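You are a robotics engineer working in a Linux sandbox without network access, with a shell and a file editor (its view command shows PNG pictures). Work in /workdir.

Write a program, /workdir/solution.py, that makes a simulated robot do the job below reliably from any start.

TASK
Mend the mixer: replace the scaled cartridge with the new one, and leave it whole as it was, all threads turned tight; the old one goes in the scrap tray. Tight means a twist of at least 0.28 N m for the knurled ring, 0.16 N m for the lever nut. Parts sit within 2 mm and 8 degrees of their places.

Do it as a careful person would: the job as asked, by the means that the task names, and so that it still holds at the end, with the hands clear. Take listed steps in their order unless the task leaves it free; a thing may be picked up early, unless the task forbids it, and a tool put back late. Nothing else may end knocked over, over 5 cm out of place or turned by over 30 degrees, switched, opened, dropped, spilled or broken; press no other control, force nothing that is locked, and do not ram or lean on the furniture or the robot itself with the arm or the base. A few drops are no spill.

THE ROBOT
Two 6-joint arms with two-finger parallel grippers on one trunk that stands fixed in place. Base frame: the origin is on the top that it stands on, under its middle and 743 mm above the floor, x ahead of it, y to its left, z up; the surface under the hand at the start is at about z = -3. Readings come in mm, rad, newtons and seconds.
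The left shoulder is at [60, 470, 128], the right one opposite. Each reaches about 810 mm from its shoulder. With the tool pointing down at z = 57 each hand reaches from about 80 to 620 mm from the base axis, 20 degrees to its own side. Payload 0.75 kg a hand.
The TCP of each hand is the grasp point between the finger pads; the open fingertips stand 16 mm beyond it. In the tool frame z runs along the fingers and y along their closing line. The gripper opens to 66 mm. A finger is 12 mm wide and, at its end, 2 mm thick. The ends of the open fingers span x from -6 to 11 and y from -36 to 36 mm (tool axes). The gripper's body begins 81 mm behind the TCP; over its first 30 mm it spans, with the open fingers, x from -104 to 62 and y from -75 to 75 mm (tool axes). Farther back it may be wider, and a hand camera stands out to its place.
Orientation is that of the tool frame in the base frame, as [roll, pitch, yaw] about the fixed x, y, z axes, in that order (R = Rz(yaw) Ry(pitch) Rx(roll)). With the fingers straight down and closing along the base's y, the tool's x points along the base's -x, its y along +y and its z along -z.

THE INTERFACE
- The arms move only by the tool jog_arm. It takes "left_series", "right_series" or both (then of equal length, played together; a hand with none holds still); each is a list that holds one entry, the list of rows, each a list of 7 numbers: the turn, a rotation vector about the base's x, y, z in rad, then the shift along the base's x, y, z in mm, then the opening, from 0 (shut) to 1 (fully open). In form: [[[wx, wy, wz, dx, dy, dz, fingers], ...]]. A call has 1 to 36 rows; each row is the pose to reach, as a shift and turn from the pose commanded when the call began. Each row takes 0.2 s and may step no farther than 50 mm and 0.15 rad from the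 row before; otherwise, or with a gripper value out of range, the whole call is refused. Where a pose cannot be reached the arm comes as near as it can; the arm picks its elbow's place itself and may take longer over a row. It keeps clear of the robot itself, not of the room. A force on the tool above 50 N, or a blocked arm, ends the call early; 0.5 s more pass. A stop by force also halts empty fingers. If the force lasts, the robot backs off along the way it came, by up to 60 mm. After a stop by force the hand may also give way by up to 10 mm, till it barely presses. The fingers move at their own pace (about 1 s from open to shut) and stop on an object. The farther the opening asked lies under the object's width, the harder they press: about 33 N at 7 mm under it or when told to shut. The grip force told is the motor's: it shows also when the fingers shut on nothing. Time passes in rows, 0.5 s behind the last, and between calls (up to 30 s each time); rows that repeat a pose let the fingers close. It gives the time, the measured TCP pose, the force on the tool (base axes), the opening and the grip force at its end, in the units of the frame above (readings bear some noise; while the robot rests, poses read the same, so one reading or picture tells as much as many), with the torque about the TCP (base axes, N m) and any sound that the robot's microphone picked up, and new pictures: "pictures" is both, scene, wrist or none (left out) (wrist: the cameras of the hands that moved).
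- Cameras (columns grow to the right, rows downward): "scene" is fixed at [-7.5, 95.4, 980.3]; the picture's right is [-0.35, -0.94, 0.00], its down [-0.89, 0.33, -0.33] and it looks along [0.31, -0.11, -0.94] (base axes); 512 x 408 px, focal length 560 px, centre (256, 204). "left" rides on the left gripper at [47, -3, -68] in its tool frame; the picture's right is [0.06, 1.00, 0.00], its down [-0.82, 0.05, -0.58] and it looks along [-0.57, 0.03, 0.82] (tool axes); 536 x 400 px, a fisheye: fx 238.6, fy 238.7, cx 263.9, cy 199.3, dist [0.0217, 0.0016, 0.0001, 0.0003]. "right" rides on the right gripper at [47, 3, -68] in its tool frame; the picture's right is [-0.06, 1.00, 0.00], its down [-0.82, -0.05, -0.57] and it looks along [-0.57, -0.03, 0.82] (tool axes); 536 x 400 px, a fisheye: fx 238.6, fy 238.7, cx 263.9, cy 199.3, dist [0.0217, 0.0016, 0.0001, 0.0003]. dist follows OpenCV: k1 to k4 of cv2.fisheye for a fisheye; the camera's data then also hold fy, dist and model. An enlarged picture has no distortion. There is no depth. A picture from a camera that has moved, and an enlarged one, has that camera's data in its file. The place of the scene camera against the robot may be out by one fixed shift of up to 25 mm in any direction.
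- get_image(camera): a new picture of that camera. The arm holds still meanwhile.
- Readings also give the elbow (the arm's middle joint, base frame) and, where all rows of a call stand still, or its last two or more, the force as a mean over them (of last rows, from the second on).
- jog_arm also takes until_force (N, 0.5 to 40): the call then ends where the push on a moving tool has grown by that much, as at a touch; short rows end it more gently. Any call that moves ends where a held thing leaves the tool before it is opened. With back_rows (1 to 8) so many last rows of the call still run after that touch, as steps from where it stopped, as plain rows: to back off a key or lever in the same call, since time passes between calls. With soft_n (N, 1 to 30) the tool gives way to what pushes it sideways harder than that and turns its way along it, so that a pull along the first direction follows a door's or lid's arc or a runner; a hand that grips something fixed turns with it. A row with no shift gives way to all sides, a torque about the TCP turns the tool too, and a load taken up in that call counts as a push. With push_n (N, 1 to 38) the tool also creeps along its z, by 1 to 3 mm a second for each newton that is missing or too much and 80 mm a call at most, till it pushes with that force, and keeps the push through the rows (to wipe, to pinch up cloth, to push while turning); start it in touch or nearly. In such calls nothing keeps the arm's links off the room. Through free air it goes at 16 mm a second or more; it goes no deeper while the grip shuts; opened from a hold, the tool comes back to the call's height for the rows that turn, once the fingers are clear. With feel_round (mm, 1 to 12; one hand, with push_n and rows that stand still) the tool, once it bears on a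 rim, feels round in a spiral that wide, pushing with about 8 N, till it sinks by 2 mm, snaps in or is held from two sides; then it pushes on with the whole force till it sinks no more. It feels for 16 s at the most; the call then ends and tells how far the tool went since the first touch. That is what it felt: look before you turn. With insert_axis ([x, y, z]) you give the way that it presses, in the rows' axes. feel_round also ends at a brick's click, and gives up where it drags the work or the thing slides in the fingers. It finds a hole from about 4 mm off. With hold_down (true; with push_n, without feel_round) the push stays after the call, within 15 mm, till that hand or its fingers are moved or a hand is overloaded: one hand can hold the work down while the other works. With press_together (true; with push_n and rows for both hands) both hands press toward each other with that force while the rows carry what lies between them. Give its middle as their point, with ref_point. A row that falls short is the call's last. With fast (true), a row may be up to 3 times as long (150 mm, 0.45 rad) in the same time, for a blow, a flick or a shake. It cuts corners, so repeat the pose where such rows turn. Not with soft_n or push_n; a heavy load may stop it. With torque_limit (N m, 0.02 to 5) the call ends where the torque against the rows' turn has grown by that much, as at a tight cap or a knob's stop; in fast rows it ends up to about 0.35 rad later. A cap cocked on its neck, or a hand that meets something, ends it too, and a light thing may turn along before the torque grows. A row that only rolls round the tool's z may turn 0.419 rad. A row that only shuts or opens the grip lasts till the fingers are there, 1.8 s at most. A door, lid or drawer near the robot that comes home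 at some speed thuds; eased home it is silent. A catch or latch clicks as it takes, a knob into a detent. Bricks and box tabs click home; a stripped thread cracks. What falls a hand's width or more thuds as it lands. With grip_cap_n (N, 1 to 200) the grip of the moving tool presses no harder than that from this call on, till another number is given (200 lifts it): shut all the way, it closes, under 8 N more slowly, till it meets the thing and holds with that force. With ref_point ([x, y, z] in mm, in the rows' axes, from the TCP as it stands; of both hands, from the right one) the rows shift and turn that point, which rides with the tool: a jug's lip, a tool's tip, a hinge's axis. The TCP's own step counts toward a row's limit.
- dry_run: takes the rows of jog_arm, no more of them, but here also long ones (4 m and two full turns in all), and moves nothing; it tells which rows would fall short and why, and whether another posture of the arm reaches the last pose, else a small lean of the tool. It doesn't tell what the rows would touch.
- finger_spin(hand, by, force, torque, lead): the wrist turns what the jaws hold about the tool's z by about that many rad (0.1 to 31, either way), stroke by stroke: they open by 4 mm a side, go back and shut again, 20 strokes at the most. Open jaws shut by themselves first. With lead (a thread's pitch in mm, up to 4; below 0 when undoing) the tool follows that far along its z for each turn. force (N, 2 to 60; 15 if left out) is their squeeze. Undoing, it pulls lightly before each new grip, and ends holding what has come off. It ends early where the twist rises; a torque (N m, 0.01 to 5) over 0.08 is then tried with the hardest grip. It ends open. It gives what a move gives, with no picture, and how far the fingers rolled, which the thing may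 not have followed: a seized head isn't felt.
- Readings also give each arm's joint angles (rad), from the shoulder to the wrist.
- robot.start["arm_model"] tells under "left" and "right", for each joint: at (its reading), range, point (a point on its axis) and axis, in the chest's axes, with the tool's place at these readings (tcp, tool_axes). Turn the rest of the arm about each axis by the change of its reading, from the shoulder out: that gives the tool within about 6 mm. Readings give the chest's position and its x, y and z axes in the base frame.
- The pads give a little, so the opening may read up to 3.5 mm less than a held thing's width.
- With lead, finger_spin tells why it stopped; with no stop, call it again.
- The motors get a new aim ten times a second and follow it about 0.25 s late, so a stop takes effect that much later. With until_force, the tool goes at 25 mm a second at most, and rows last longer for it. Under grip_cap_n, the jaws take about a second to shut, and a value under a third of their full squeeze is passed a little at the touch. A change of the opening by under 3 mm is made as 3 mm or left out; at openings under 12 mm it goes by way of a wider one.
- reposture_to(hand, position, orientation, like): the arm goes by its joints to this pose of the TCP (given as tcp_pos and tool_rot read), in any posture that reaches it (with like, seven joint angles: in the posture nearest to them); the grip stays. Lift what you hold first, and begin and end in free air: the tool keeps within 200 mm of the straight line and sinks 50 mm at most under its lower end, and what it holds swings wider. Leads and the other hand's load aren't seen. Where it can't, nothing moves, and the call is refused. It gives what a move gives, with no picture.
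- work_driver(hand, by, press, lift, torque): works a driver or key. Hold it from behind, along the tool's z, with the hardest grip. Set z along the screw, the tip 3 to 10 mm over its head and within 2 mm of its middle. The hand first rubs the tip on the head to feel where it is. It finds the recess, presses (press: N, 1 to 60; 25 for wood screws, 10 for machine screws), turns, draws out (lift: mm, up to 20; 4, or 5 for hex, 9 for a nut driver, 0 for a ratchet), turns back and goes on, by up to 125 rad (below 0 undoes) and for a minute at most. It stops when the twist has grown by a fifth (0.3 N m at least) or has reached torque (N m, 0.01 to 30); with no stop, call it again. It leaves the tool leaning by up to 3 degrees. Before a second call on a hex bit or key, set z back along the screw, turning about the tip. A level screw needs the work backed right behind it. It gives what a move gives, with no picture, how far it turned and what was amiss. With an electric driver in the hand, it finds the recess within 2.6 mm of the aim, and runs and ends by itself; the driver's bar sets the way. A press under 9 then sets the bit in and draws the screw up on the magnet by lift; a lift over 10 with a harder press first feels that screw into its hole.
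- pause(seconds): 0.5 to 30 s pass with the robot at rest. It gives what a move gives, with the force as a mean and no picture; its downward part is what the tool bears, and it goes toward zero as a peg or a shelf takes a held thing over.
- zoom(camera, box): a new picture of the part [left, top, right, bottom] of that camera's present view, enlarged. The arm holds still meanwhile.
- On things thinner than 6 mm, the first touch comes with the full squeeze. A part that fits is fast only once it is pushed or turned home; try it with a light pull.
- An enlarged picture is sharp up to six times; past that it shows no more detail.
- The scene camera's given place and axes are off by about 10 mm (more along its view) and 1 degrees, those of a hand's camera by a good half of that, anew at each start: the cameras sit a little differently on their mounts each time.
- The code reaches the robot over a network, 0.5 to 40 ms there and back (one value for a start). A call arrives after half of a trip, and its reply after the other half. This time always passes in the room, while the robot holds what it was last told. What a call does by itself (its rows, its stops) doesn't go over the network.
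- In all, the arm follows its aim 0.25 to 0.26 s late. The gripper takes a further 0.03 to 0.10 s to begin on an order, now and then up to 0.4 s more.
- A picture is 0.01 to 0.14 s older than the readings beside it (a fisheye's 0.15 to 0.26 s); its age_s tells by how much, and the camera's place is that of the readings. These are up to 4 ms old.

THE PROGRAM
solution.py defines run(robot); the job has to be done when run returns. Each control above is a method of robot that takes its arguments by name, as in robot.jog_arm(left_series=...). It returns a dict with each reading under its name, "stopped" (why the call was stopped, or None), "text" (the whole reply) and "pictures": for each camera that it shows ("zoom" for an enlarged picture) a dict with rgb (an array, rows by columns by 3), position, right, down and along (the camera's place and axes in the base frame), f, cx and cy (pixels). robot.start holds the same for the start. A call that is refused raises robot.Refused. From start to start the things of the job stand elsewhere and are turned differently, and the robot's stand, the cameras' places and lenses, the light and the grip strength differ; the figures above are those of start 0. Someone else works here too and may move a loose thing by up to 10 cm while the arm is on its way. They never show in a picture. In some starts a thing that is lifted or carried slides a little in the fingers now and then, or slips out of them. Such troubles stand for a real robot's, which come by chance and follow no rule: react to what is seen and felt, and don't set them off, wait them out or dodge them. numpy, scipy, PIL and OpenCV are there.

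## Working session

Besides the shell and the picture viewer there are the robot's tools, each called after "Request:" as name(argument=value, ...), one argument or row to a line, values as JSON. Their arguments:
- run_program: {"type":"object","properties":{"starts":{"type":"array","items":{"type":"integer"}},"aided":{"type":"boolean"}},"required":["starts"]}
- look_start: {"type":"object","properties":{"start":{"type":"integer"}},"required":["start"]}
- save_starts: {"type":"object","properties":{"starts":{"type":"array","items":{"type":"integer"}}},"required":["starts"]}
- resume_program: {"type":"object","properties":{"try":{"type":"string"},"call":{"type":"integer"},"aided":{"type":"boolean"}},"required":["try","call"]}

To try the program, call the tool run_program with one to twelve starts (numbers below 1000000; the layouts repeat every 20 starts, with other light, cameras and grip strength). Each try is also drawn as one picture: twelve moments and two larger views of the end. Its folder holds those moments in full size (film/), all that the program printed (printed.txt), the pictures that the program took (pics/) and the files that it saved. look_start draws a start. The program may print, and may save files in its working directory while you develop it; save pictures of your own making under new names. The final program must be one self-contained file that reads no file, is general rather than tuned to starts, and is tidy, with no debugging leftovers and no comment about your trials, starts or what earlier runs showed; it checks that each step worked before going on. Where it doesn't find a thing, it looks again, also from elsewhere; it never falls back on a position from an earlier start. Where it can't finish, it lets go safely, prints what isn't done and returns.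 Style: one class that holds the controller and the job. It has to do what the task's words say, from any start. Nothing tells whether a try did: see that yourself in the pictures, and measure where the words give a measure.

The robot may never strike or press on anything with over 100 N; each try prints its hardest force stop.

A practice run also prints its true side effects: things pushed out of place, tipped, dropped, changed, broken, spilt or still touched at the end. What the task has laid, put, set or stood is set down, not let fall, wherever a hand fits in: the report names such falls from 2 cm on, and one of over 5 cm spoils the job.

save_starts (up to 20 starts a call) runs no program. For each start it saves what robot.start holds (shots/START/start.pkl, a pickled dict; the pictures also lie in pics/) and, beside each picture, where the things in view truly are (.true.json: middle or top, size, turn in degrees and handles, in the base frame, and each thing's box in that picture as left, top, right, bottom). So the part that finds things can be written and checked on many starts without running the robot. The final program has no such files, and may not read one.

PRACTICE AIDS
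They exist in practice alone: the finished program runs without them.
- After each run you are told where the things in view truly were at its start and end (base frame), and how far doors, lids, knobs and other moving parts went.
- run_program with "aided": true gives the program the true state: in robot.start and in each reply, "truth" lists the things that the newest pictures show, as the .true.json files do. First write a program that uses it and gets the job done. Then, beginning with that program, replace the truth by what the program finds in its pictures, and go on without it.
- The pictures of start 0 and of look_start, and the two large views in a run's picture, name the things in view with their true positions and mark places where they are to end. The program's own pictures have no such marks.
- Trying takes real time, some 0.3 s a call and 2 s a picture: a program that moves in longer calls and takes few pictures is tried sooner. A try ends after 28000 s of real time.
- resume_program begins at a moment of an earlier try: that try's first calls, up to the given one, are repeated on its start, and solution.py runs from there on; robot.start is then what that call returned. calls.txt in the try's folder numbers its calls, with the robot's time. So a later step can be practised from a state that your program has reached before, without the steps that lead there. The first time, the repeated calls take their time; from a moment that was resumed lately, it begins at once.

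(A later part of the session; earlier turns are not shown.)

```bash
cd /workdir && wc -l src/*.py dev/*.py && cat build.sh && cat src/a_geom.py src/b_vis.py
```

```text
   270 src/a_geom.py
   124 src/b_vis.py
   288 src/b_wparts.py
   269 src/c_ctl.py
   626 src/d_job.py
    26 dev/aimdata.py
    65 dev/base.py
   203 dev/c_ctl_old.py
    86 dev/drive.py
     3 dev/driver.py
     2 dev/ed.py
    40 dev/exp_tumble.py
  1519 dev/fallback_039.py
    85 dev/harness.py
    14 dev/heldstat.py
    26 dev/lay.py
  1577 dev/mixer.py
    14 dev/plot.py
    29 dev/refit.py
    17 dev/summ.py
    19 dev/t1.py
     7 dev/t10.py
    14 dev/t11.py
    20 dev/t12.py
     9 dev/t13.py
    11 dev/t14.py
    39 dev/t15.py
    17 dev/t16.py
    11 dev/t2.py
    44 dev/t3.py
    24 dev/t4.py
     7 dev/t5.py
    18 dev/t6.py
    18 dev/t7.py
    39 dev/t8.py
    17 dev/t9.py
    17 dev/t_lag.py
    24 dev/t_tum.py
    15 dev/tum.py
   161 dev/vis.py
    21 dev/vv.py
  5835 total
#!/bin/bash
cd /workdir; cat src/[a-z]_*.py > dev/mixer.py
"""Replace the cartridge of a mixer tap and put the tap together again.

Lengths are in mm, angles in rad. A pose is a 4 x 4 matrix.
"""
from functools import partial

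import cv2
import numpy as np
from scipy.optimize import least_squares
from scipy.spatial.transform import Rotation

X, Y, Z = np.eye(3)
DOWN = np.diag([-1.0, 1.0, -1.0])
HANDS = ("left", "right")
HOME = np.array([220.0, 0, 300])
JOINTS = [0, 1, 3, 4, 5, 6]
COMPLIANCE = np.array([0, 3.85, 3.85, 0, 0, 0]) * 1e-6
OPENING = 66.0
TIP = 16.0
SPARE_GAP = 15.0
STROKE = 4.9
FAR = 520.0
SURE = 0.6


# ---------------------------------------------------------------- geometry

def turn(w):
    return Rotation.from_rotvec(w).as_matrix()


def rotvec(rot):
    return Rotation.from_matrix(rot).as_rotvec()


def pose(rot=np.eye(3), at=(0, 0, 0)):
    m = np.eye(4)
    m[:3, :3], m[:3, 3] = rot, at
    return m


def inverse(m):
    return pose(m[:3, :3].T, -m[:3, :3].T @ m[:3, 3])


def apply(m, points):
    return np.asarray(points, float) @ m[:3, :3].T + m[:3, 3]


def nudge(m, x):
    """The pose turned by x[:3] (in 0.01 rad) and shifted by x[3:6], in its own axes."""
    return m @ pose(turn(np.asarray(x[:3]) / 100), x[3:6])


def upright(at, yaw=0.0):
    return pose(turn(Z * yaw), at)


def pointing_down(at, yaw=0.0):
    return pose(turn(Z * yaw) @ DOWN, at)


def raised(m, height):
    return pose(at=Z * height) @ m


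def heading(m):
    """The yaw of a pose; it serves for upright things and for a tool that points down."""
    return np.arctan2(-m[0, 1], m[1, 1])


def bearing(v):
    return np.arctan2(v[1], v[0])


def wrap(angle, period=2 * np.pi):
    return (angle + period / 2) % period - period / 2


def unit(v):
    return v / (np.linalg.norm(v, axis=-1, keepdims=True) + 1e-12)


def orthonormal(columns):
    u, _, vt = np.linalg.svd(np.array(columns, float).T)
    return u @ vt


def forward(arm, q):
    """The tool's pose at these joint angles, and its Jacobian (shift, then turn)."""
    m, axes, points = pose(at=arm["chest"]), [], []
    for axis, point, rot in zip(arm["axes"], arm["points"], turn(arm["axes"] * (q - arm["at"])[:, None])):
        axes.append(m[:3, :3] @ axis)
        points.append(apply(m, point))
        m = m @ pose(rot, point - rot @ point)
    m = m @ arm["tool"]
    return m, np.hstack([np.cross(axes, m[:3, 3] - points), axes]).T


def difference(goal, now):
    return np.r_[goal[:3, 3] - now[:3, 3], rotvec(goal[:3, :3] @ now[:3, :3].T)]


def changed(m, by):
    """The pose shifted by by[:3] and turned on the spot by by[3:], in the room's axes."""
    return pose(turn(by[3:]) @ m[:3, :3], m[:3, 3] + by[:3])


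def joints_for(arm, goal, q):
    """The joint angles next to q that give this pose, and by how many mm they miss it."""
    weight = np.array([1, 1, 1, 200, 200, 200])
    for _ in range(40):
        now, jac = forward(arm, q)
        miss = difference(goal, now) * weight
        if np.linalg.norm(miss) < 1e-3:
            break
        jac = jac * weight[:, None]
        step = np.linalg.solve(jac.T @ jac + 4 * np.eye(6), jac.T @ miss)
        q = np.clip(q + step * min(1, 0.4 / (abs(step).max() + 1e-12)), *arm["range"].T)
    return q, np.linalg.norm(miss)


# ---------------------------------------------------------------- pictures

def project(pic, points):
    """Pixels of points given in the camera's axes."""
    x, y, z = np.moveaxis(np.asarray(points, float), -1, 0)
    if pic.get("model") == "fisheye":
        r = np.hypot(x, y) + 1e-9
        angle = np.arctan2(r, z)
        scale = angle * np.polyval([*pic["dist"][::-1], 1], angle ** 2) / r
    else:
        scale = 1 / np.maximum(z, 1e-3)
    return np.stack([pic["f"] * x * scale + pic["cx"], pic.get("fy", pic["f"]) * y * scale + pic["cy"]], -1)


def sight_lines(pic, pixels):
    """Directions, in the camera's axes, that these pixels look along."""
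    pixels = np.asarray(pixels, float)
    x = (pixels[..., 0] - pic["cx"]) / pic["f"]
    y = (pixels[..., 1] - pic["cy"]) / pic.get("fy", pic["f"])
    if pic.get("model") != "fisheye":
        return unit(np.stack([x, y, np.ones_like(x)], -1))
    angle = r = np.hypot(x, y) + 1e-9
    for _ in range(6):
        angle = r / np.polyval([*pic["dist"][::-1], 1], angle ** 2)
    return np.stack([x / r * np.sin(angle), y / r * np.sin(angle), np.cos(angle)], -1)


def given_pose(pic):
    return pose(orthonormal([pic["right"], pic["down"], pic["along"]]), pic["position"])


def sample(image, pixels):
    """The image at these pixels; NaN outside of it."""
    pixels = np.asarray(pixels, np.float32)
    flat = pixels.reshape(-1, 2) - 0.5
    padded = np.resize(flat, (-(-len(flat) // 1024), 1024, 2))
    values = cv2.remap(image, padded, None, cv2.INTER_LINEAR, borderValue=(np.nan,) * 4)
    return values.reshape(-1, *image.shape[2:])[:len(flat)].reshape(pixels.shape[:-1] + image.shape[2:])


def smooth(pic, sigma=0.8):
    return cv2.GaussianBlur(pic["rgb"].astype(np.float32), (0, 0), sigma)


def blueness(rgb):
    return (rgb[..., 2] - rgb[..., 0]) / (rgb[..., 2] + rgb[..., 0] + 12)


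def outline(pic, m, points, along, outward):
    """Pixels and outward pixel normals of edge points of a thing at pose m in the camera's axes."""
    pixels = project(pic, apply(m, points))
    tangent = project(pic, apply(m, points + 0.1 * along)) - pixels
    normal = unit(tangent[..., ::-1] * [-1, 1])
    side = ((project(pic, apply(m, points + 0.1 * outward)) - pixels) * normal).sum(-1)
    return pixels, normal * np.where(side < 0, -1, 1)[..., None]


def find_edges(image, pixels, normals, reach):
    """The steepest step on each normal, and its strength: a rise in a plain image, any in colour."""
    steps = np.arange(-reach - 0.5, reach + 0.6, 0.5)
    line = pixels[:, None] + normals[:, None] * steps[:, None]
    side = (normals[:, ::-1] * [-1, 1])[:, None]
    profile = np.mean([sample(image, line + k * side) for k in (-1.5, 0, 1.5)], 0)
    slope = profile[:, 2:] - profile[:, :-2]
    if slope.ndim == 3:
        slope = np.linalg.norm(slope, axis=2)
    seen = ~np.isnan(slope).any(1)
    slope = np.nan_to_num(slope)
    best = np.clip(slope.argmax(1), 1, slope.shape[1] - 2)
    before, peak, after = (slope[np.arange(len(slope)), best + k] for k in (-1, 0, 1))
    fine = np.clip(0.5 * (before - after) / np.minimum(before - 2 * peak + after, -1e-6), -1, 1)
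    return pixels + normals * (steps[best + 1] + 0.5 * fine)[:, None], peak * seen


def circle(radius, height, count=48):
    """Points, tangents and outward directions of a level circle round the z axis."""
    angle = np.arange(count) * 2 * np.pi / count
    outward = np.stack([np.cos(angle), np.sin(angle), 0 * angle], -1)
    return outward * radius + Z * height, np.cross(Z, outward), outward


def grid(span, step):
    """Level shifts within a square."""
    s = np.arange(-span, span + step / 2, step)
    return np.stack([*np.meshgrid(s, s), np.zeros((len(s), len(s)))], -1).reshape(-1, 3)



def in_sight(pic, points):
    """Which points of the room lie well inside the lens's field and are not hidden by the fingers."""
    eye = apply(inverse(pic["tool"]), pic["pose"][:3, 3])
    rays = apply(inverse(pic["tool"]), points) - eye
    seen = (unit(apply(inverse(pic["pose"]), points))[..., 2] > 0.62) & (unit(rays)[..., 2] > 0.4)
    for above in (0, 3, 6, 10, 15, 21, 28, 36, 45, 55):
        share = (TIP + 1 - above - eye[2]) / np.maximum(rays[..., 2], 1)
        x, y = eye[0] + rays[..., 0] * share, abs(eye[1] + rays[..., 1] * share) - pic["gap"] / 2
        seen &= ~((share < 1) & (x > -4 - 0.4 * above) & (x < 10 + 0.2 * above) & (y > -1.5) & (y < 4 + 0.8 * above))
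    return seen


def top_view(pic, points):
    """The picture's colours at points of the room; NaN where they are not seen."""
    image = smooth(pic)
    if pic.get("held"):
        name, m = pic["held"]
        corners = np.vstack([hull(PARTS[name]) * [1.25, 1.25, height] for height in (-0.2, 1.1)])
        pixels = project(pic, apply(inverse(pic["pose"]) @ pic["tool"] @ m, corners))
        cv2.fillConvexPoly(image, cv2.convexHull(pixels.astype(np.int32)), (np.nan,) * 3)
    colours = sample(image, project(pic, apply(inverse(pic["pose"]), points)))
    colours[~in_sight(pic, points)] = np.nan
    return colours


# ---------------------------------------------------------------- the table

CELL = 4.0
TABLE = np.stack(np.meshgrid(np.arange(-60, 640, CELL), np.arange(-480, 620, CELL), [0.0], indexing="ij"), -1)[:, :, 0]


def is_red(colours):
    return colours[..., 0] > 1.9 * colours[..., 1] + 4


def is_bare(colours):
    """Which cells of a top view have the colour of the table, which fills most of the robot's reach."""
    blue = blueness(colours)
    near = blue[(TABLE[..., 0] < 400) & (abs(TABLE[..., 1]) < 380) & ~np.isnan(blue)]
    return abs(blue - np.percentile(near, 70)) < 0.11 if len(near) else blue > 1


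def spot_rectangle(votes, half, height):
    """The pose of the rectangle that best holds the cells voting 1 and shuts out those voting -1, or None."""
    x, y, _ = np.moveaxis(grid(30 * CELL, CELL).reshape(61, 61, 3), -1, 0)
    best = 0.5, None
    for yaw in np.radians(np.arange(-90, 90, 3)):
        c, s = np.cos(yaw), np.sin(yaw)
        beyond = np.maximum(abs(c * x + s * y) - half[0], abs(c * y - s * x) - half[1]).T
        inside, around = beyond < 0, (beyond >= 0) & (beyond < 20)
        score = cv2.filter2D(votes.astype(np.float32), -1, inside / inside.sum() - around / around.sum(),
                             borderType=cv2.BORDER_CONSTANT) / 2
        if score.max() > best[0]:
            best = score.max(), upright(TABLE.reshape(-1, 3)[score.argmax()] + Z * height, yaw)
    return best[1]


def spot_plate(pic):
    colours = top_view(pic, TABLE + Z * PLATE[2])
    return spot_rectangle(np.where(is_bare(colours) | is_red(colours), -1, 1) * ~np.isnan(colours[..., 0]), PLATE, 0)

# ---------------------------------------------------------------- the fingers and the mixer

FINGER_OUTLINE = np.array([[12.05, 12, -6.9], [7.7, 1.55, 16], [7.7, 0, 16], [-2.42, 0, 16.2], [-15.64, 3.68, -20]])
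PLATE = np.array([55.1, 80.1, 8.4])
DISC_RADIUS, DISC_HEIGHT = 7.4, 161.8
HANDLE, HANDLE_WIDTH = np.array([-65.0, 0, 139]), 19.0


def finger_outline(gap):
    """Points, tangents and outward directions of both fingers' silhouettes, in the tool's axes."""
    points, along, outward = [], [], []
    corners = FINGER_OUTLINE + Y * (gap / 2 - 0.07)
    for i, count, out in ((0, 14, X + Y), (2, 8, -Y), (3, 16, -Y)):
        share = np.linspace(0, 1, count + 2)[1:-1, None]
        for mirror in ([1, 1, 1], [1, -1, 1]):
            points.append((corners[i] + (corners[i + 1] - corners[i]) * share) * mirror)
            along.append(np.tile(unit(corners[i + 1] - corners[i]) * mirror, (count, 1)))
            outward.append(np.tile(out * mirror, (count, 1)))
    return np.vstack(points), np.vstack(along), np.vstack(outward)


def fit_mount(shots, given):
    """The camera's pose on the tool, from (picture, finger gap) pairs, and the share of edges that agree."""
    grays = [np.log(smooth(pic).mean(2) + 10) for pic, _ in shots]
    shifts = np.concatenate([grid(12, 1.0) + Z * z for z in np.arange(-14, 14.1, 1.5)]) @ given[:3, :3].T
    score = 0
    for (pic, gap), gray in zip(shots, grays):
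        points, along, outward = (a[::2] for a in finger_outline(gap))
        normals = outline(pic, inverse(given), points, along, outward)[1]
        pixels = project(pic, apply(inverse(given), points - shifts[:, None]))
        soft = cv2.GaussianBlur(gray, (0, 0), 3)
        rise = sample(soft, pixels + 6 * normals) - sample(soft, pixels - 6 * normals)
        score = score + np.clip(np.nan_to_num(rise), -0.7, 0.7).sum(1)
    x = np.r_[0, 0, 0, shifts[score.argmax()] @ given[:3, :3]]
    for reach in (12, 6, 3):
        found = []
        for (pic, gap), gray in zip(shots, grays):
            points, along, outward = finger_outline(gap)
            pixels, normals = outline(pic, inverse(nudge(given, x)), points, along, outward)
            edges, strength = find_edges(gray, pixels, normals, reach)
            edges = find_edges(np.exp(gray), edges, normals, 2)[0]
            found.append((pic, *(a[strength > 0.04] for a in (points, edges, normals))))

        def misses(x):
            m = inverse(nudge(given, x))
            return np.concatenate([((project(pic, apply(m, p)) - e) * n).sum(1) for pic, p, e, n in found]
                                  + [x[:3] / 3, x[3:] / 30])
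        fit = least_squares(misses, x, loss="soft_l1", f_scale=reach / 6)
        x = fit.x
    return nudge(given, x), (abs(fit.fun[:-6]) < 1).sum() / (len(points) * len(shots))


def plate_outline(eye, count=28):
    """Points, tangents and outward directions of the base plate's rim that the mixer does not hide."""
    points, outward = [], []
    for out in (X, -X, Y, -Y):
        half, side = abs(out) @ PLATE, np.cross(Z, out)
        slant = unit(np.array([max(half - 1 - eye @ out, 0), eye[2] - PLATE[2]]))
        length = np.linspace(-1, 1, count)[:, None] * (abs(side) @ PLATE - 4)
        points.append(out * (half - 1 + slant[1]) + Z * (PLATE[2] - 1 + slant[0]) + side * length)
        outward.append(np.tile(out, (count, 1)))
    points, outward = np.vstack(points), np.vstack(outward)
    x, y, z = np.moveaxis(points + (eye - points) * np.linspace(0, 150 / eye[2], 30)[:, None, None], -1, 0)
    seen = ~((np.hypot(x, y) < 27) | ((x < 0) & (x > -130) & (abs(y) < 16) & (z > 40))).any(0)
    return points[seen], np.cross(Z, outward[seen]), outward[seen]


def plate_edges(pic, m, reach):
    points, along, outward = plate_outline(inverse(m)[:3, 3])
    pixels, normals = outline(pic, m, points, along, outward)
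    scale = pic["f"] / np.linalg.norm(m[:3, 3])
    edges, strength = find_edges(blueness(smooth(pic)), pixels, normals, max(2, reach * scale))
    good = (strength > max(0.008, 0.3 * np.percentile(strength, 70))) & in_sight(pic, apply(pic["pose"] @ m, points))
    return points[good], edges[good], normals[good] / scale


def search_plate(pic, m, span):
    """The plate's pose, shifted and turned in its own plane to where its rim shows best."""
    points, _, outward = plate_outline(inverse(m)[:3, 3], 14)
    blue = blueness(smooth(pic, 1.2 * pic["f"] / np.linalg.norm(m[:3, 3])))
    shifts, best = grid(span, 1.5), (-np.inf, m)
    for yaw in np.radians(np.linspace(-1, 1, 7) * span / 4):
        for lift in np.linspace(-1, 1, 3) * span / 3:
            trial = m @ upright(Z * lift, yaw)
            outer, inner = (sample(blue, project(pic, apply(trial, points + k * outward + shifts[:, None])))
                            for k in (2.5, -2.5))
            score = np.clip(np.nan_to_num(outer - inner), -0.12, 0.12).sum(1)
            if score.max() > best[0]:
                best = score.max(), trial @ pose(at=shifts[score.argmax()])
    return best[1]


def search_circle(pic, m, radius, height, span):
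    """The level shift and the scale at which a circle lies best on edges, and how well (0 to 1)."""
    gray = smooth(pic, 1.0).mean(2)
    slope = np.dstack([cv2.Sobel(gray, -1, 1, 0), cv2.Sobel(gray, -1, 0, 1)]) / 8
    shifts, best = grid(span, 0.3), (-1, None, None)
    for scale in (0.92, 0.96, 1, 1.04, 1.08):
        points, along, outward = circle(radius * scale, height, 32)
        normals = outline(pic, m, points, along, outward)[1]
        g = sample(slope, project(pic, apply(m, points + shifts[:, None])))
        score = np.nan_to_num((g * normals).sum(-1) ** 2 / ((g * g).sum(-1) + 4)).mean(1)
        if score.max() > best[0]:
            best = score.max(), shifts[score.argmax()], scale
    return best


def fit_mixer(pic, m, span):
    """The whole mixer's pose in the camera's axes, from its plate and the disc on its nut, or None."""
    m = search_plate(pic, m, span)
    score, shift, scale = search_circle(pic, m, DISC_RADIUS, DISC_HEIGHT, min(span, 20))
    if score < 0.7:
        return None
    points, along, outward = circle(DISC_RADIUS * scale, DISC_HEIGHT)
    pixels, normals = outline(pic, m, points + shift, along, outward)
    disc = (circle(DISC_RADIUS, DISC_HEIGHT)[0], find_edges(smooth(pic), pixels, normals, 3)[0],
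            normals * np.linalg.norm(m[:3, 3]) / pic["f"])
    for reach in (5, 2.5, 1.5):
        points, edges, normals = (np.vstack(a) for a in zip(plate_edges(pic, m, reach), disc))
        fit = least_squares(lambda x: ((project(pic, apply(nudge(m, x), points)) - edges) * normals).sum(1),
                            np.zeros(6), loss="soft_l1" if reach > 3 else "cauchy", f_scale=reach / 6)
        m = nudge(m, fit.x)
    return m if (abs(fit.fun[:-48]) < 0.5).sum() > 40 else None
```

```bash
cd /workdir && cat src/b_wparts.py
```

```text
# ---------------------------------------------------------------- the parts

OLD, NEW = "old cartridge", "new cartridge"


def mirrored(lines, *mirrors):
    lines = np.array(lines, float).reshape(-1, 2, 3)
    for mirror in mirrors:
        lines = np.concatenate([lines, lines * mirror])
    return lines


# Each part in its own axes, with the origin in the middle of its foot.
#   rims: radius, height, rounding, side (1 outer, -1 hole), face (1 top, -1 underside); below: those seen only from below
#   lines: straight edges, which tell how it is turned; solids: radius, from height, to height, the widest first
#   seat: its foot's height on the mixer; grip: the fingertips' height on it; width: the gap when it is held
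#   ledge: a finger gap at which the fingertips land on it, and the height of that face
#   entry: its foot's height where it is clear of the mixer, where it meets it and where it cannot fall off
#   tilts: by how many degrees it may be tipped over when it has fallen
#   thread: pitch, the least turns from start to tight, the twist asked for, the twist aimed at, the last steps
CARTRIDGE = {
    "rims": [(17.5, 30, 0.5, 1, 1), (13, 52.8, 1.5, 1, 1), (17.5, 3.4, 0.5, 1, -1), (13, 30, 0, 1, -1)],
    "below": [(17.3, 0, 0.5, 1, -1)],
    "lines": mirrored([[6.5, 1.15, 52.8], [10.5, 1.15, 52.8], [4.3, 0.5, 72.1], [4.3, 3.5, 72.1],
                       [0.5, 4.3, 72.1], [3.5, 4.3, 72.1]], [1, -1, 1], [-1, 1, 1]),
    "solids": [(17.5, 0, 30), (12.8, 30, 52), (5.3, 52, 70), (3, 70, 85)],
    "seat": 70.5, "grip": 40.5, "width": 24.9, "ledge": (17, 52.7), "entry": (124, 108, 100), "tilts": (14, 80, 90, 100)}
PARTS = {
    "nut": {
        "rims": [(7.4, 15.1, 0, 1, 1), (11.8, 14.8, 2.5, 1, 1), (11.8, 0.3, 0.5, 1, -1)], "below": [(3.5, 0, 0.3, -1, -1)],
        "lines": mirrored([]), "solids": [(12, 0, 15)],
        "seat": 146.7, "grip": 4.3, "width": 22.8, "ledge": (13, 15), "entry": (172, 157, 153.2), "tilts": (30, 90, 150, 180),
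        "thread": (1.0, 3.7, 0.16, 0.29, 0.1)},
    "lever": {
        "rims": [(3.35, 17, 0.3, -1, 1), (23.6, 13.5, 0.5, 1, 1)], "below": [(23.6, 0, 0.5, 1, -1)],
        "lines": mirrored([[-30, 9.4, 12.3], [-84, 9, 20.8], [-88, 1, 21.4], [-88, 7, 21.4]], [1, -1, 1]),
        "solids": [(24, 0, 17)],
        "seat": 129.7, "grip": 4.5, "width": 47.4, "ledge": (20, 17), "entry": (172, 157, 135), "tilts": (12, 168, 180)},
    "dome": {
        "rims": [(12.2, 20.6, 0.5, -1, 1), (23.8, 20.4, 10, 1, 1), (23.7, 0.3, 0.5, 1, -1)],
        "below": [(22, 0, 0, -1, -1), (12.2, 19.5, 0, -1, -1)], "lines": mirrored([]), "solids": [(24, 0, 21)],
        "seat": 108.4, "grip": 3.8, "width": 47.0, "ledge": (25, 20.6), "entry": (172, 121, 114), "tilts": (14, 166, 180)},
    "ring": {
        "rims": [(13.4, 18, 0.5, -1, 1), (20.25, 18.2, 0.5, 1, 1), (20, 8, 0.5, 1, -1)],
        "below": [(16.5, 0, 0.5, 1, -1), (13.4, 0, 0.5, -1, -1)], "lines": mirrored([]), "solids": [(20.3, 8, 18), (16.5, 0, 8)],
        "seat": 100.6, "grip": 10.8, "width": 40.0, "ledge": (31, 18), "entry": (172, 121, 114), "tilts": (17, 65, 90, 163, 180),
        "thread": (1.5, 2.75, 0.28, 0.46, 0.06)},
    OLD: CARTRIDGE,
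    NEW: CARTRIDGE}


def rim_edges(rims, eye):
    edges = []
    for radius, height, rounding, side, face in rims:
        points, along, outward = circle(radius - side * rounding, height - face * rounding, 40 if radius > 5 else 20)
        sideways, upward = ((eye - points) * outward).sum(1) * side, (eye - points)[:, 2] * face
        skyline, crease = (sideways * upward < 0) & ((side > 0) | (upward > 0)), (sideways > 0) & (upward > 0)
        normal = unit(np.where(skyline, np.abs([upward, sideways]), 1).T)
        points = points + rounding * (normal[:, :1] * outward * side + normal[:, 1:] * Z * face)
        edges.append(np.stack([points, along, outward])[:, skyline | crease & (rounding < 1)])
    return np.concatenate(edges, 1)


def line_edges(lines, spacing=4.0):
    edges = [np.zeros((3, 0, 3))]
    for start, end in lines:
        points = np.linspace(start, end, 3 + int(np.linalg.norm(end - start) / spacing))
        along = np.broadcast_to(unit(end - start), points.shape)
        edges.append(np.stack([points, along, np.cross(Z, along)]))
    return np.concatenate(edges, 1)


def flanks(solids, eye):
    """The lines along which a part's round sides are seen against what lies behind them."""
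    sides = [(turn(Z * (bearing(eye) + sign * np.arccos(radius / np.hypot(*eye[:2])))) @ X * radius, low, high)
             for radius, low, high in solids for sign in (-1, 1)]
    return [(side + Z * (low + 2), side + Z * (high - 2)) for side, low, high in sides]


def hull(shape):
    """Points all round a part, in its own axes."""
    return np.vstack([circle(radius, height, 16)[0] for radius, *heights in shape["solids"] for height in heights]
                     + [line_edges(shape["lines"])[0]])


def middle(name, m):
    """The middle of the widest portion of a part at pose m."""
    return apply(m, Z * np.mean(PARTS[name]["solids"][0][1:]))


def tumbled(name, slant=True):
    """The poses in which a fallen part may rest above the origin, with or without those that need something to lean on."""
    shape, poses = PARTS[name], []
    for tilt in shape["tilts"]:
        count = 1 if tilt == 180 else 8 if abs(tilt - 90) > 45 else 48 if shape is CARTRIDGE else 24
        for k in range(count if slant or tilt % 90 == 0 else 0):
            m = pose(turn(Z * 2 * np.pi * k / count) @ turn(Y * np.radians(tilt)))
            poses.append(pose(m[:3, :3], -np.r_[middle(name, m)[:2], apply(m, hull(shape)[:32])[:, 2].min()]))
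    return poses


def part_edges(pic, shape, m, lines=True):
    """Points, tangents and outward directions of those edges of a part at pose m that the picture can show."""
    eye = apply(inverse(m), pic["pose"][:3, 3])
    elevation = unit(eye)[2]
    edges = [rim_edges(shape["rims"] + shape["below"] * int(elevation < 0.6), eye)]
    if abs(elevation) < 0.7:
        edges.append(line_edges(flanks(shape["solids"], eye), 2.5))
    if lines and abs(elevation) > 0.6:
        edges.append(line_edges(shape["lines"]))
    edges = np.concatenate(edges, 1)
    x, y, z = np.moveaxis(edges[0] + unit(eye - edges[0]) * np.arange(0, 100, 2)[:, None, None], -1, 0)
    seen = in_sight(pic, apply(m, edges[0]))
    for radius, low, high in shape["solids"]:
        depth = np.min([radius - np.hypot(x, y), z - low, high - z], 0)
        seen &= (depth[1:] < 0).all(0) | (depth[0] > -0.6) & (len(shape["solids"]) == 1)
    return edges[:, seen]


def edge_field(pic, sigma):
    """The direction of the edge at each pixel, as a doubled angle's cosine and sine that fade where there is none."""
    colours = np.log(smooth(pic, sigma) + 15)
    gx, gy = cv2.Sobel(colours, -1, 1, 0), cv2.Sobel(colours, -1, 0, 1)
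    xx, yy, xy = (gx * gx).sum(2), (gy * gy).sum(2), (gx * gy).sum(2)
    floor = max(4 * np.percentile(xx + yy, 40), (0.15 / sigma) ** 2)
    return np.dstack([xx - yy, 2 * xy]) / (xx + yy + floor)[..., None]


def edge_scores(pic, field, m, edges, shifts=np.zeros((1, 3))):
    """How well (up to 1) these edges of a part at pose m lie on the picture's, for each shift in its axes."""
    m = inverse(pic["pose"]) @ m
    nx, ny = outline(pic, m, *edges)[1].T
    found = np.nan_to_num(sample(field, project(pic, apply(m, edges[0] + shifts[:, None]))))
    return (found[..., 0] * (nx * nx - ny * ny) + found[..., 1] * 2 * nx * ny).sum(1) / max(len(nx), 20)


def pixels_per_mm(pic, at):
    return pic["f"] / max(apply(inverse(pic["pose"]), at)[2], 40)


def best_turn(pic, shape, m):
    """The pose turned about its own axis to where the part's straight edges show best."""
    field = edge_field(pic, max(0.7 * pixels_per_mm(pic, m[:3, 3]), 1))
    trials = [m @ upright((0, 0, 0), yaw) for yaw in np.radians(np.arange(0, 360, 1.5))]
    return max(trials, key=lambda t: edge_scores(pic, field, t, line_edges(shape["lines"]), grid(0.6, 0.6)).max())


def refine_part(pic, shape, m, slack):
    """The pose fitted to the edges, as far as its slack (see nudge) lets it; and how well it then lies on them."""
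    start, x, scale = m, np.zeros(6), pixels_per_mm(pic, apply(m, Z * shape["grip"]))
    colours = np.sqrt(smooth(pic) + 5)
    for reach in (1.6, 0.9, 0.5):
        edges = part_edges(pic, shape, m)
        if edges.shape[1] < 20:
            return m, 0.0
        pixels, normals = outline(pic, inverse(pic["pose"]) @ m, *edges)
        found, strength = find_edges(colours, pixels, normals, max(reach * scale, 1.5))
        weight = np.minimum(strength / (np.median(strength) + 1e-6), 1) / scale

        def misses(x):
            pixels = project(pic, apply(inverse(pic["pose"]) @ slack(start, x), edges[0]))
            return np.r_[((pixels - found) * normals).sum(1) * weight, x / 30, x[2] * (len(shape["lines"]) == 0)]
        x = least_squares(misses, x, loss="cauchy", f_scale=reach / 4).x
        m = slack(start, x)
    return m, edge_scores(pic, edge_field(pic, max(0.3 * scale, 1)), m, edges)[0]


def on_table(m, x):
    return nudge(m, x * [0, 0, 3, 1, 1, 0])


def fallen(m, x):
    return raised(changed(nudge(m, x * [2, 2, 3, 0, 0, 0]), np.r_[x[3:5], np.zeros(4)]), 4 * np.tanh(x[5] / 20))


def has_colour_of(pic, name, m):
    """Tells the new cartridge, which is bluer than the table, from all else."""
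    shape = PARTS[name]
    inner = apply(m, circle(shape["solids"][0][0] - 7, shape["rims"][1][1] if m[2, 2] > 0.9 else 15)[0])
    inner, outer = (blueness(top_view(pic, points)) for points in (inner, m[:3, 3] + circle(45, 0)[0]))
    inner, outer = inner[~np.isnan(inner)], outer[~np.isnan(outer)]
    if len(inner) == 0 or len(outer) == 0:
        return False
    return (np.median(inner) > max(np.percentile(outer, 75), 0.05)) == (name == NEW)


def candidates(pic, name, rests, around, span):
    """Poses within so many mm of a point at which a part may be resting in one of these ways, the likeliest first."""
    field = edge_field(pic, max(0.7 * pixels_per_mm(pic, around), 1))
    shifts, found = grid(15, 1.25), []
    for tile in grid(15 * np.ceil(span / 15 - 1), 30):
        for rest in rests:
            m = pose(at=around + tile) @ rest
            edges = part_edges(pic, PARTS[name], m, lines=False)
            if edges.shape[1] > 30:
                scores = edge_scores(pic, field, m, edges[:, ::2], shifts @ m[:3, :3])
                found.append((scores.max(), pose(at=shifts[scores.argmax()]) @ m))
    return [m for score, m in sorted(found, key=lambda f: -f[0])[:10] if score > 0.3 and has_colour_of(pic, name, m)]


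def find_resting(pic, name, around, span):
    """The pose of a part that rests within so many mm of a point, and how sure that is; standing upright is preferred."""
    shape, best = PARTS[name], (None, 0)
    for rests, slack, handicap in (([pose()], on_table, 0), (tumbled(name), fallen, 0.08)):
        for m in candidates(pic, name, rests, around, span) if best[1] < 0.85 else []:
            if len(shape["lines"]) and abs(m[2, 2]) > 0.9:
                m = best_turn(pic, shape, m)
            m, score = refine_part(pic, shape, m, slack)
            best = max(best, (m, score - handicap), key=lambda fit: fit[1])
    return best


def find_held(pic, name, held):
    """The pose in the tool's axes of a part between the fingers, which may have slid and swung from the given one."""
    shape, tool = PARTS[name], pic["tool"]

    def in_fingers(m, x):
        return nudge(tool, x * [0.1, 1, 0, 1, 0.3, 1]) @ inverse(tool) @ nudge(m, x * [0, 0, 3, 0, 0, 0])
    field = edge_field(pic, 0.6 * pixels_per_mm(pic, tool[:3, 3]))
    slides = grid(10, 0.8)[:, [0, 2, 1]]
    best = -1, None
    for swing in np.radians(np.arange(-24, 25, 4)):
        m = tool @ pose(turn(Y * swing), Z * 10) @ pose(at=-Z * 10) @ held
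        shifts = slides @ tool[:3, :3].T @ m[:3, :3]
        scores = edge_scores(pic, field, m, part_edges(pic, shape, m), shifts)
        scores -= 0.005 * np.linalg.norm(slides, axis=1) + 0.15 * abs(swing)
        if scores.max() > best[0]:
            best = scores.max(), m @ pose(at=shifts[scores.argmax()])
    m, score = refine_part(pic, shape, best[1], in_fingers)
    return inverse(tool) @ m, score


# ---------------------------------------------------------------- room to move

TRAY = np.array([80.0, 60.0, 30.0])
TRAY_FLOOR = 4.0
HAND_BLOCKS = ((25, 62, 15, 70), (-40, 40, 75, 92), (-135, 0, 35, 95))


def rectangle(half, height):
    """Points along the sides of a level rectangle."""
    corners = np.array([[1, 1], [1, -1], [-1, -1], [-1, 1], [1, 1]]) * half[:2]
    points = np.vstack([np.linspace(a, b, 2 + int(np.linalg.norm(b - a) / 7)) for a, b in zip(corners, corners[1:])])
    return np.c_[points, np.full(len(points), height)]


def column(radius, heights):
    return np.vstack([circle(radius, height, int(radius))[0] for height in heights])


MIXER_HULL = np.vstack([rectangle(PLATE, PLATE[2]), rectangle([50, 13], 88) - 74 * X, column(24, (40, 75, 108))])
POST_HULL = np.vstack([column(58, [50]), column(45, [90]), column(28, range(100, 500, 50))])


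def level_distance(a, b):
    return np.linalg.norm((np.asarray(a) - b)[..., :2], axis=-1)


def overlap(obstacles, m, gap, margin, carried=None):
    """By how much a tool at pose m must rise to keep a margin from these points. Carried: points in its axes."""
    x, y, z = apply(inverse(m), obstacles[level_distance(obstacles, m[:3, 3]) < 150 + margin]).T
    side = abs(y) - gap / 2 - margin
    finger = np.max([(side - 2) / 0.45, (-x - 3 - margin) / 0.42, (x - 8 - margin) / 0.3, 0 * x], 0)
    underside = np.where((side < 26) & (abs(x) < 30 + margin), np.minimum(finger, 55), np.inf)
    for low, high, half, above in HAND_BLOCKS:
        below = (x > low - margin) & (x < high + margin) & (abs(y) < half + margin)
        underside[below] = np.minimum(underside[below], above)
    if carried is not None and len(x):
        below = level_distance(np.c_[x, y][:, None], carried[:, :2]).min(1) < margin + 4
        underside[below] = TIP - carried[:, 2].max()
    return np.max(TIP - z - underside, initial=-1000) + margin / 2


def spot_tray(pics):
    """The pose of the scrap tray's rim, or None."""
    views = [top_view(pic, TABLE + Z * TRAY[2]) for pic in pics]
    seen = np.sum([~np.isnan(colours[..., 0]) for colours in views], 0)
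    red = np.sum([is_red(colours) for colours in views], 0)
    return spot_rectangle((2 * red - seen) / np.maximum(seen, 1), TRAY, 0)


def tray_is_filled(pic, tray):
    """Whether something as large as a cartridge hides a part of the tray's floor."""
    cells = grid(TRAY[0], 2)
    colours = top_view(pic, apply(tray, cells[(abs(cells) < TRAY - 10).all(1)] + Z * TRAY_FLOOR))
    return (~np.isnan(colours[:, 0]) & ~is_red(colours)).sum() > 120
```

```bash
cd /workdir && cat src/c_ctl.py
```

```text
# ---------------------------------------------------------------- the job

class Unfinished(Exception):
    """The job cannot go on."""


class Dropped(Unfinished):
    """A part has left the fingers."""


class MixerRepair:
    """Controls both arms and carries out the repair."""

    def __init__(self, robot):
        self.robot = robot
        self.now = robot.start
        self.lens, self.arm, self.given_mount, self.mount, self.offset, self.drift = {}, {}, {}, {}, {}, {}
        self.aim, self.doubt, self.extra_sag, self.extra_play, self.opening = {}, {}, {}, {}, {}
        for hand in HANDS:
            model = robot.start["arm_model"][hand]
            self.arm[hand] = {
                "chest": np.array(robot.start["chest position"]),
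                "at": np.array(model["at"])[JOINTS], "range": np.array(model["range"])[JOINTS],
                "axes": unit(np.array(model["axis"])[JOINTS]), "points": np.array(model["point"])[JOINTS],
                "tool": pose(orthonormal(model["tool_axes"]), model["tcp"])}
            self.lens[hand] = robot.start["pictures"][hand]
            self.given_mount[hand] = inverse(self.read_tool(hand)) @ given_pose(self.lens[hand])
            self.mount[hand] = self.given_mount[hand]
            self.offset[hand], self.drift[hand], self.opening[hand] = np.zeros(6), np.zeros(3), 1.0
            self.extra_sag[hand], self.extra_play[hand] = np.zeros(6), np.zeros(6)
            self.guess_aim(hand)
        self.mixer = self.tray = self.bare = self.clutter = None
        self.floor, self.places, self.tops, self.held = {}, {}, {}, {}

    # ------------------------------------------------------------ where the tool is

    def read_tool(self, hand):
        return pose(Rotation.from_euler("xyz", self.now[hand + "_tool_rot"]).as_matrix(), self.now[hand + "_tcp_pos"])

    def joints(self, hand, read=None):
        """The motors' angles, taken from the read pose, which has more digits."""
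        read = self.read_tool(hand) if read is None else read
        return joints_for(self.arm[hand], read, np.array(self.now[hand + "_joint angles"])[JOINTS])[0]

    def tool(self, hand, read=None):
        """The tool's true pose."""
        return pose(at=self.drift[hand]) @ forward(self.arm[hand], self.joints(hand, read) + self.offset[hand])[0]

    def shoulder(self, hand):
        """The point of the table that the arm swings about."""
        return self.arm[hand]["points"][0] * [1, 1, 0]

    def gap(self, hand):
        return self.now[hand + "_finger_gap"]

    def reach(self, hand, at):
        return level_distance(at, self.shoulder(hand))

    def ceiling(self, hand, at):
        """How high the tool can be at this place, pointing down."""
        return np.sqrt(max(598 ** 2 - self.reach(hand, at - self.drift[hand]) ** 2, 130 ** 2)) - 72

    def outward(self, hand, at):
        """The tool's heading at this place when the last joint is in the middle of its range."""
        return bearing(at - self.shoulder(hand))

    def unwound(self, hand, m):
        middle = self.outward(hand, m[:3, 3])
        return middle + wrap(heading(m) - middle)

    # ------------------------------------------------------------ moving

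    def dead_band(self, hand, q):
        """How far ahead of each joint its command rests, and by how much more it must lead to move it."""
        reach = abs(forward(self.arm[hand], q)[1][2])
        sag = np.array([0, 5.6 - 0.051 * reach[1], -0.03 * reach[2], 0, 0, 0])
        play = np.array([3, 0.03 * reach[1] - 1, 0.028 * reach[2], 2, 2, 4])
        return sag / 1000 + self.extra_sag[hand], np.maximum(play / 1000 + self.extra_play[hand], 0)

    def guess_aim(self, hand):
        """The commanded pose is not told: guess it, and let the next moves correct it."""
        q = self.joints(hand)
        self.aim[hand], self.doubt[hand] = forward(self.arm[hand], q + self.dead_band(hand, q)[0])[0], 0.75

    def jog(self, hand, rows, **options):
        """Play rows of a turn and a shift, and keep track of the commanded pose."""
        rows = [[*map(float, row), self.opening[hand]] for row in rows]
        self.now = self.robot.jog_arm(**{hand + "_series": [rows]}, **options)
        self.aim[hand] = changed(self.aim[hand], np.roll(rows[-1][:6], 3))
        if self.now["stopped"]:
            self.guess_aim(hand)

    def follow(self, hand, path, load=None, **options):
        """Lead the joints through these angles, bearing down with so many newtons.

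        With no load given the tool is in free air, and what is left over corrects the dead bands.
        """
        held, side, aims = self.joints(hand), np.zeros(6), []
        for q in path:
            moving = abs(q - held) > 0.001
            side, held = np.where(moving, np.sign(q - held), side), np.where(moving, q, held)
            sag, play = self.dead_band(hand, held)
            strain = -forward(self.arm[hand], held)[1][2] * (load or 0) * COMPLIANCE
            aims.append(forward(self.arm[hand], held + sag + side * play + strain)[0])
        first = difference(aims[0], self.aim[hand])
        count = int(max(np.linalg.norm(first[:3]) / 48, np.linalg.norm(first[3:]) / 0.145)) + 1
        aims[:0] = [pose(turn(-first[3:] * k / count) @ aims[0][:3, :3], aims[0][:3, 3] - first[:3] * k / count)
                    for k in range(count - 1, 0, -1)]
        for k in range(0, len(aims), 30):
            self.jog(hand, [np.roll(difference(m, self.aim[hand]), 3) for m in aims[k:k + 30]], **options)
            if self.now["stopped"]:
                return False
        if load is None:
            left = np.clip(held - self.joints(hand), -0.06, 0.06)
            self.aim[hand] = changed(self.aim[hand], -self.doubt[hand] * forward(self.arm[hand], held)[1] @ left)
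            self.doubt[hand] *= 0.8
            left = np.clip(left, -0.012, 0.012)
            self.extra_sag[hand] = np.clip(self.extra_sag[hand] + 0.25 * left, -0.015, 0.015)
            self.extra_play[hand] = np.clip(self.extra_play[hand] + 0.08 * left * side, -0.005, 0.004)
        return True

    def move(self, hand, goal, speed=28.0, load=None, **options):
        """Go straight to a true pose, by so many mm a row at the most."""
        arm, start, q = self.arm[hand], self.tool(hand), self.joints(hand)
        roll = self.unwound(hand, goal) - self.unwound(hand, start)
        lean = rotvec(turn(-Z * roll) @ goal[:3, :3] @ start[:3, :3].T)
        shift = goal[:3, 3] - start[:3, 3]
        count = 3 + int(1.3 * max(np.linalg.norm(shift) / speed, (abs(roll) + np.linalg.norm(lean)) / 0.11))
        share, path = np.linspace(0, 1, count + 1)[1:], []
        for s in share - 0.25 * np.sin(2 * np.pi * share) / (2 * np.pi):
            at = start[:3, 3] + shift * s
            at[2] = min(at[2], self.ceiling(hand, at))
            between = pose(turn(Z * roll * s) @ turn(lean * s) @ start[:3, :3], at - self.drift[hand])
            q = joints_for(arm, between, q + self.offset[hand])[0] - self.offset[hand]
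            path.append(q)
        return self.follow(hand, path, load, **options)

    def settle(self, hand, goal, within=0.5, height=1.0, point=Z * TIP, tries=14):
        """Correct the tool till a point that rides with it is at its goal, with as few joints as will do."""
        limits = np.array([within, within, height, 0.012, 0.012, 0.014])

        def excess(miss):
            return max(np.linalg.norm(part) for part in np.split(miss / limits, [2, 3, 5]))
        for _ in range(tries):
            now, q = self.tool(hand), self.joints(hand)
            miss = np.r_[apply(goal, point) - apply(now, point), difference(goal, now)[3:]]
            if excess(miss) < 1:
                return True
            jac = forward(self.arm[hand], q + self.offset[hand])[1]
            jac[:3] += np.cross(jac[3:].T, now[:3, :3] @ point).T
            for used in ([3, 4, 5], [0, 3, 4, 5], [0, 2, 3, 4, 5], [0, 1, 2, 3, 4, 5]):
                step = np.zeros(6)
                step[used] = np.linalg.lstsq(jac[:, used] / limits[:, None], miss / limits, rcond=None)[0]
                if excess(miss - jac @ step) < 0.75:
                    break
            self.follow(hand, [q + step * s for s in (0.6, 0.9, 1)])
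        return False

    def roll(self, hand, angle, rise=0.0, **options):
        """Turn the last joint alone, anticlockwise as seen from above; gives how far it went."""
        before, count = self.joints(hand)[5], int(abs(angle) / 0.41) + 1
        row = np.r_[-self.aim[hand][:3, 2] * angle, Z * rise] / count
        self.jog(hand, [row * (k + 1) for k in range(count)], **options)
        return (self.joints(hand)[5] - before) * np.sign(self.arm[hand]["axes"][5, 2])

    def fingers(self, hand, gap, **options):
        self.opening[hand] = float(np.clip(gap / OPENING, 0, 1))
        self.jog(hand, [np.zeros(6)] * 2, **options)

    # ------------------------------------------------------------ looking

    def with_pose(self, hand, pic):
        """The picture with its camera's true pose, and the motors' angles when it was taken."""
        read = given_pose(pic) @ inverse(self.given_mount[hand])
        tool = self.tool(hand, read)
        return dict(pic, pose=tool @ self.mount[hand], tool=tool, gap=self.gap(hand), joints=self.joints(hand, read),
                    held=self.held.get(hand))

    def wide(self, hand):
        self.rest()
        return self.with_pose(hand, self.robot.get_image(camera=hand)["pictures"][hand])

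    def close_up(self, hand, points, margin=6):
        """An enlarged picture that holds these points."""
        self.rest()
        pixels = project(self.lens[hand], apply(inverse(self.tool(hand) @ self.mount[hand]), points))
        size = np.array(self.lens[hand]["rgb"].shape[1::-1])
        low = np.clip(pixels.min(0) - margin, 0, size - 20)
        high = np.clip(pixels.max(0) + margin, low + 20, size)
        box = [int(v) for v in (*low, *high)]
        return self.with_pose(hand, self.robot.zoom(camera=hand, box=box)["pictures"]["zoom"])

    def rest(self):
        self.now = self.robot.pause(seconds=0.5)

    # ------------------------------------------------------------ calibration

    def calibrate_camera(self, hand):
        """Find how the camera sits on the hand from the outline of the fingers."""
        shots = []
        for gap in (24, 54):
            self.fingers(hand, gap)
            shots.append((self.close_up(hand, apply(self.tool(hand), finger_outline(gap)[0]), 18), self.gap(hand)))
        self.fingers(hand, OPENING)
        mount, share = fit_mount(shots, self.given_mount[hand])
        if share > 0.5:
            self.mount[hand] = mount

    def plate_corners(self):
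        return apply(self.mixer, [[x * PLATE[0], y * PLATE[1], PLATE[2]] for x in (-1, 1) for y in (-1, 1)])

    def fit_arm(self, hand, views, mount):
        """Fit the joints' offsets and the camera's mount to views of the mixer, whose place the left arm settles."""
        marks = np.array([[0, 0, 0], [0, 0, DISC_HEIGHT], [0, 80, 0]])
        tips = apply(inverse(mount), [[0, -30, TIP], [0, 30, TIP]])
        trust = 1 if hand == "left" else 0.3

        def misses(x):
            camera, mixer = nudge(mount, x[6:12]), nudge(self.mixer, np.r_[0, 0, x[12:]])
            seen = [apply(forward(self.arm[hand], q + x[:6] / 100)[0] @ camera @ m, marks) - apply(mixer, marks)
                    for q, m in views]
            return np.r_[np.ravel(seen) * trust, np.ravel(apply(camera, tips) - apply(mount, tips)) * 3,
                         x[:3] / 1.5, x[3:6] / 8, x[6:9] / 0.6, x[12:] * [10, 0.05, 0.05, 0.3] * (hand == "right")]
        x = least_squares(misses, np.r_[self.offset[hand] * 100, np.zeros(10)], loss="soft_l1", f_scale=0.5).x
        self.offset[hand], self.mount[hand] = x[:6] / 100, nudge(mount, x[6:12])
        mixer = nudge(self.mixer, np.r_[0, 0, x[12:]])
        if hand == "left":
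            self.mixer = mixer
        self.drift[hand] = self.mixer[:3, 3] - mixer[:3, 3]

    def calibration_poses(self, hand):
        if hand == "left":
            return [self.mixer @ pointing_down(at, yaw) for *at, yaw in (
                (0, 0, 245, 0), (0, 0, 215, 0), (0, 0, 215, -1.6), (-10, 0, 215, -3.1), (-40, 20, 250, -2.6),
                (30, 60, 260, 0.5), (50, -20, 225, 0), (0, -45, 225, -0.5), (0, 0, 200, 0))]
        shoulder, poses = self.shoulder(hand), []
        ahead = min(bearing(self.mixer[:3, 3] - shoulder), 1.15)
        for reach, swing, height, yaw in ((450, 0, 290, 0), (480, 0, 220, 0.2), (470, -0.25, 270, -0.2),
                                          (380, 0, 230, 0), (500, 0.05, 240, -0.2)):
            at = shoulder + turn(Z * (ahead + swing)) @ X * reach + Z * height
            poses.append(pointing_down(at, bearing(self.mixer[:3, 3] - at) + yaw))
        return poses

    def calibrate_arm(self, hand):
        """Look at the mixer from several poses, to learn how the arm's readings err."""
        views, mount = [], self.mount[hand]
        for k in range(len(self.calibration_poses(hand))):
            self.move(hand, self.calibration_poses(hand)[k])
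            for span in (10, 30) if views else (30, 60):
                nut = apply(self.mixer, circle(14, DISC_HEIGHT)[0])
                pic = self.close_up(hand, np.vstack([self.plate_corners(), nut]), span)
                seen = fit_mixer(pic, inverse(pic["pose"]) @ self.mixer, span)
                if seen is not None:
                    views.append((pic["joints"], seen))
                    self.fit_arm(hand, views, mount)
                    break
        if len(views) < (4 if hand == "left" else 1):
            raise Unfinished(f"the {hand} hand could not make out the mixer")
        self.floor[hand] = self.mixer[2, 3] - 1

    def find_mixer(self):
        for x, y in ((200, 140), (300, 200), (200, 300), (150, 60)):
            self.move("left", pointing_down([x, y, 300]))
            self.mixer = spot_plate(self.wide("left"))
            if self.mixer is not None:
                return
        raise Unfinished("the mixer was not found")
```

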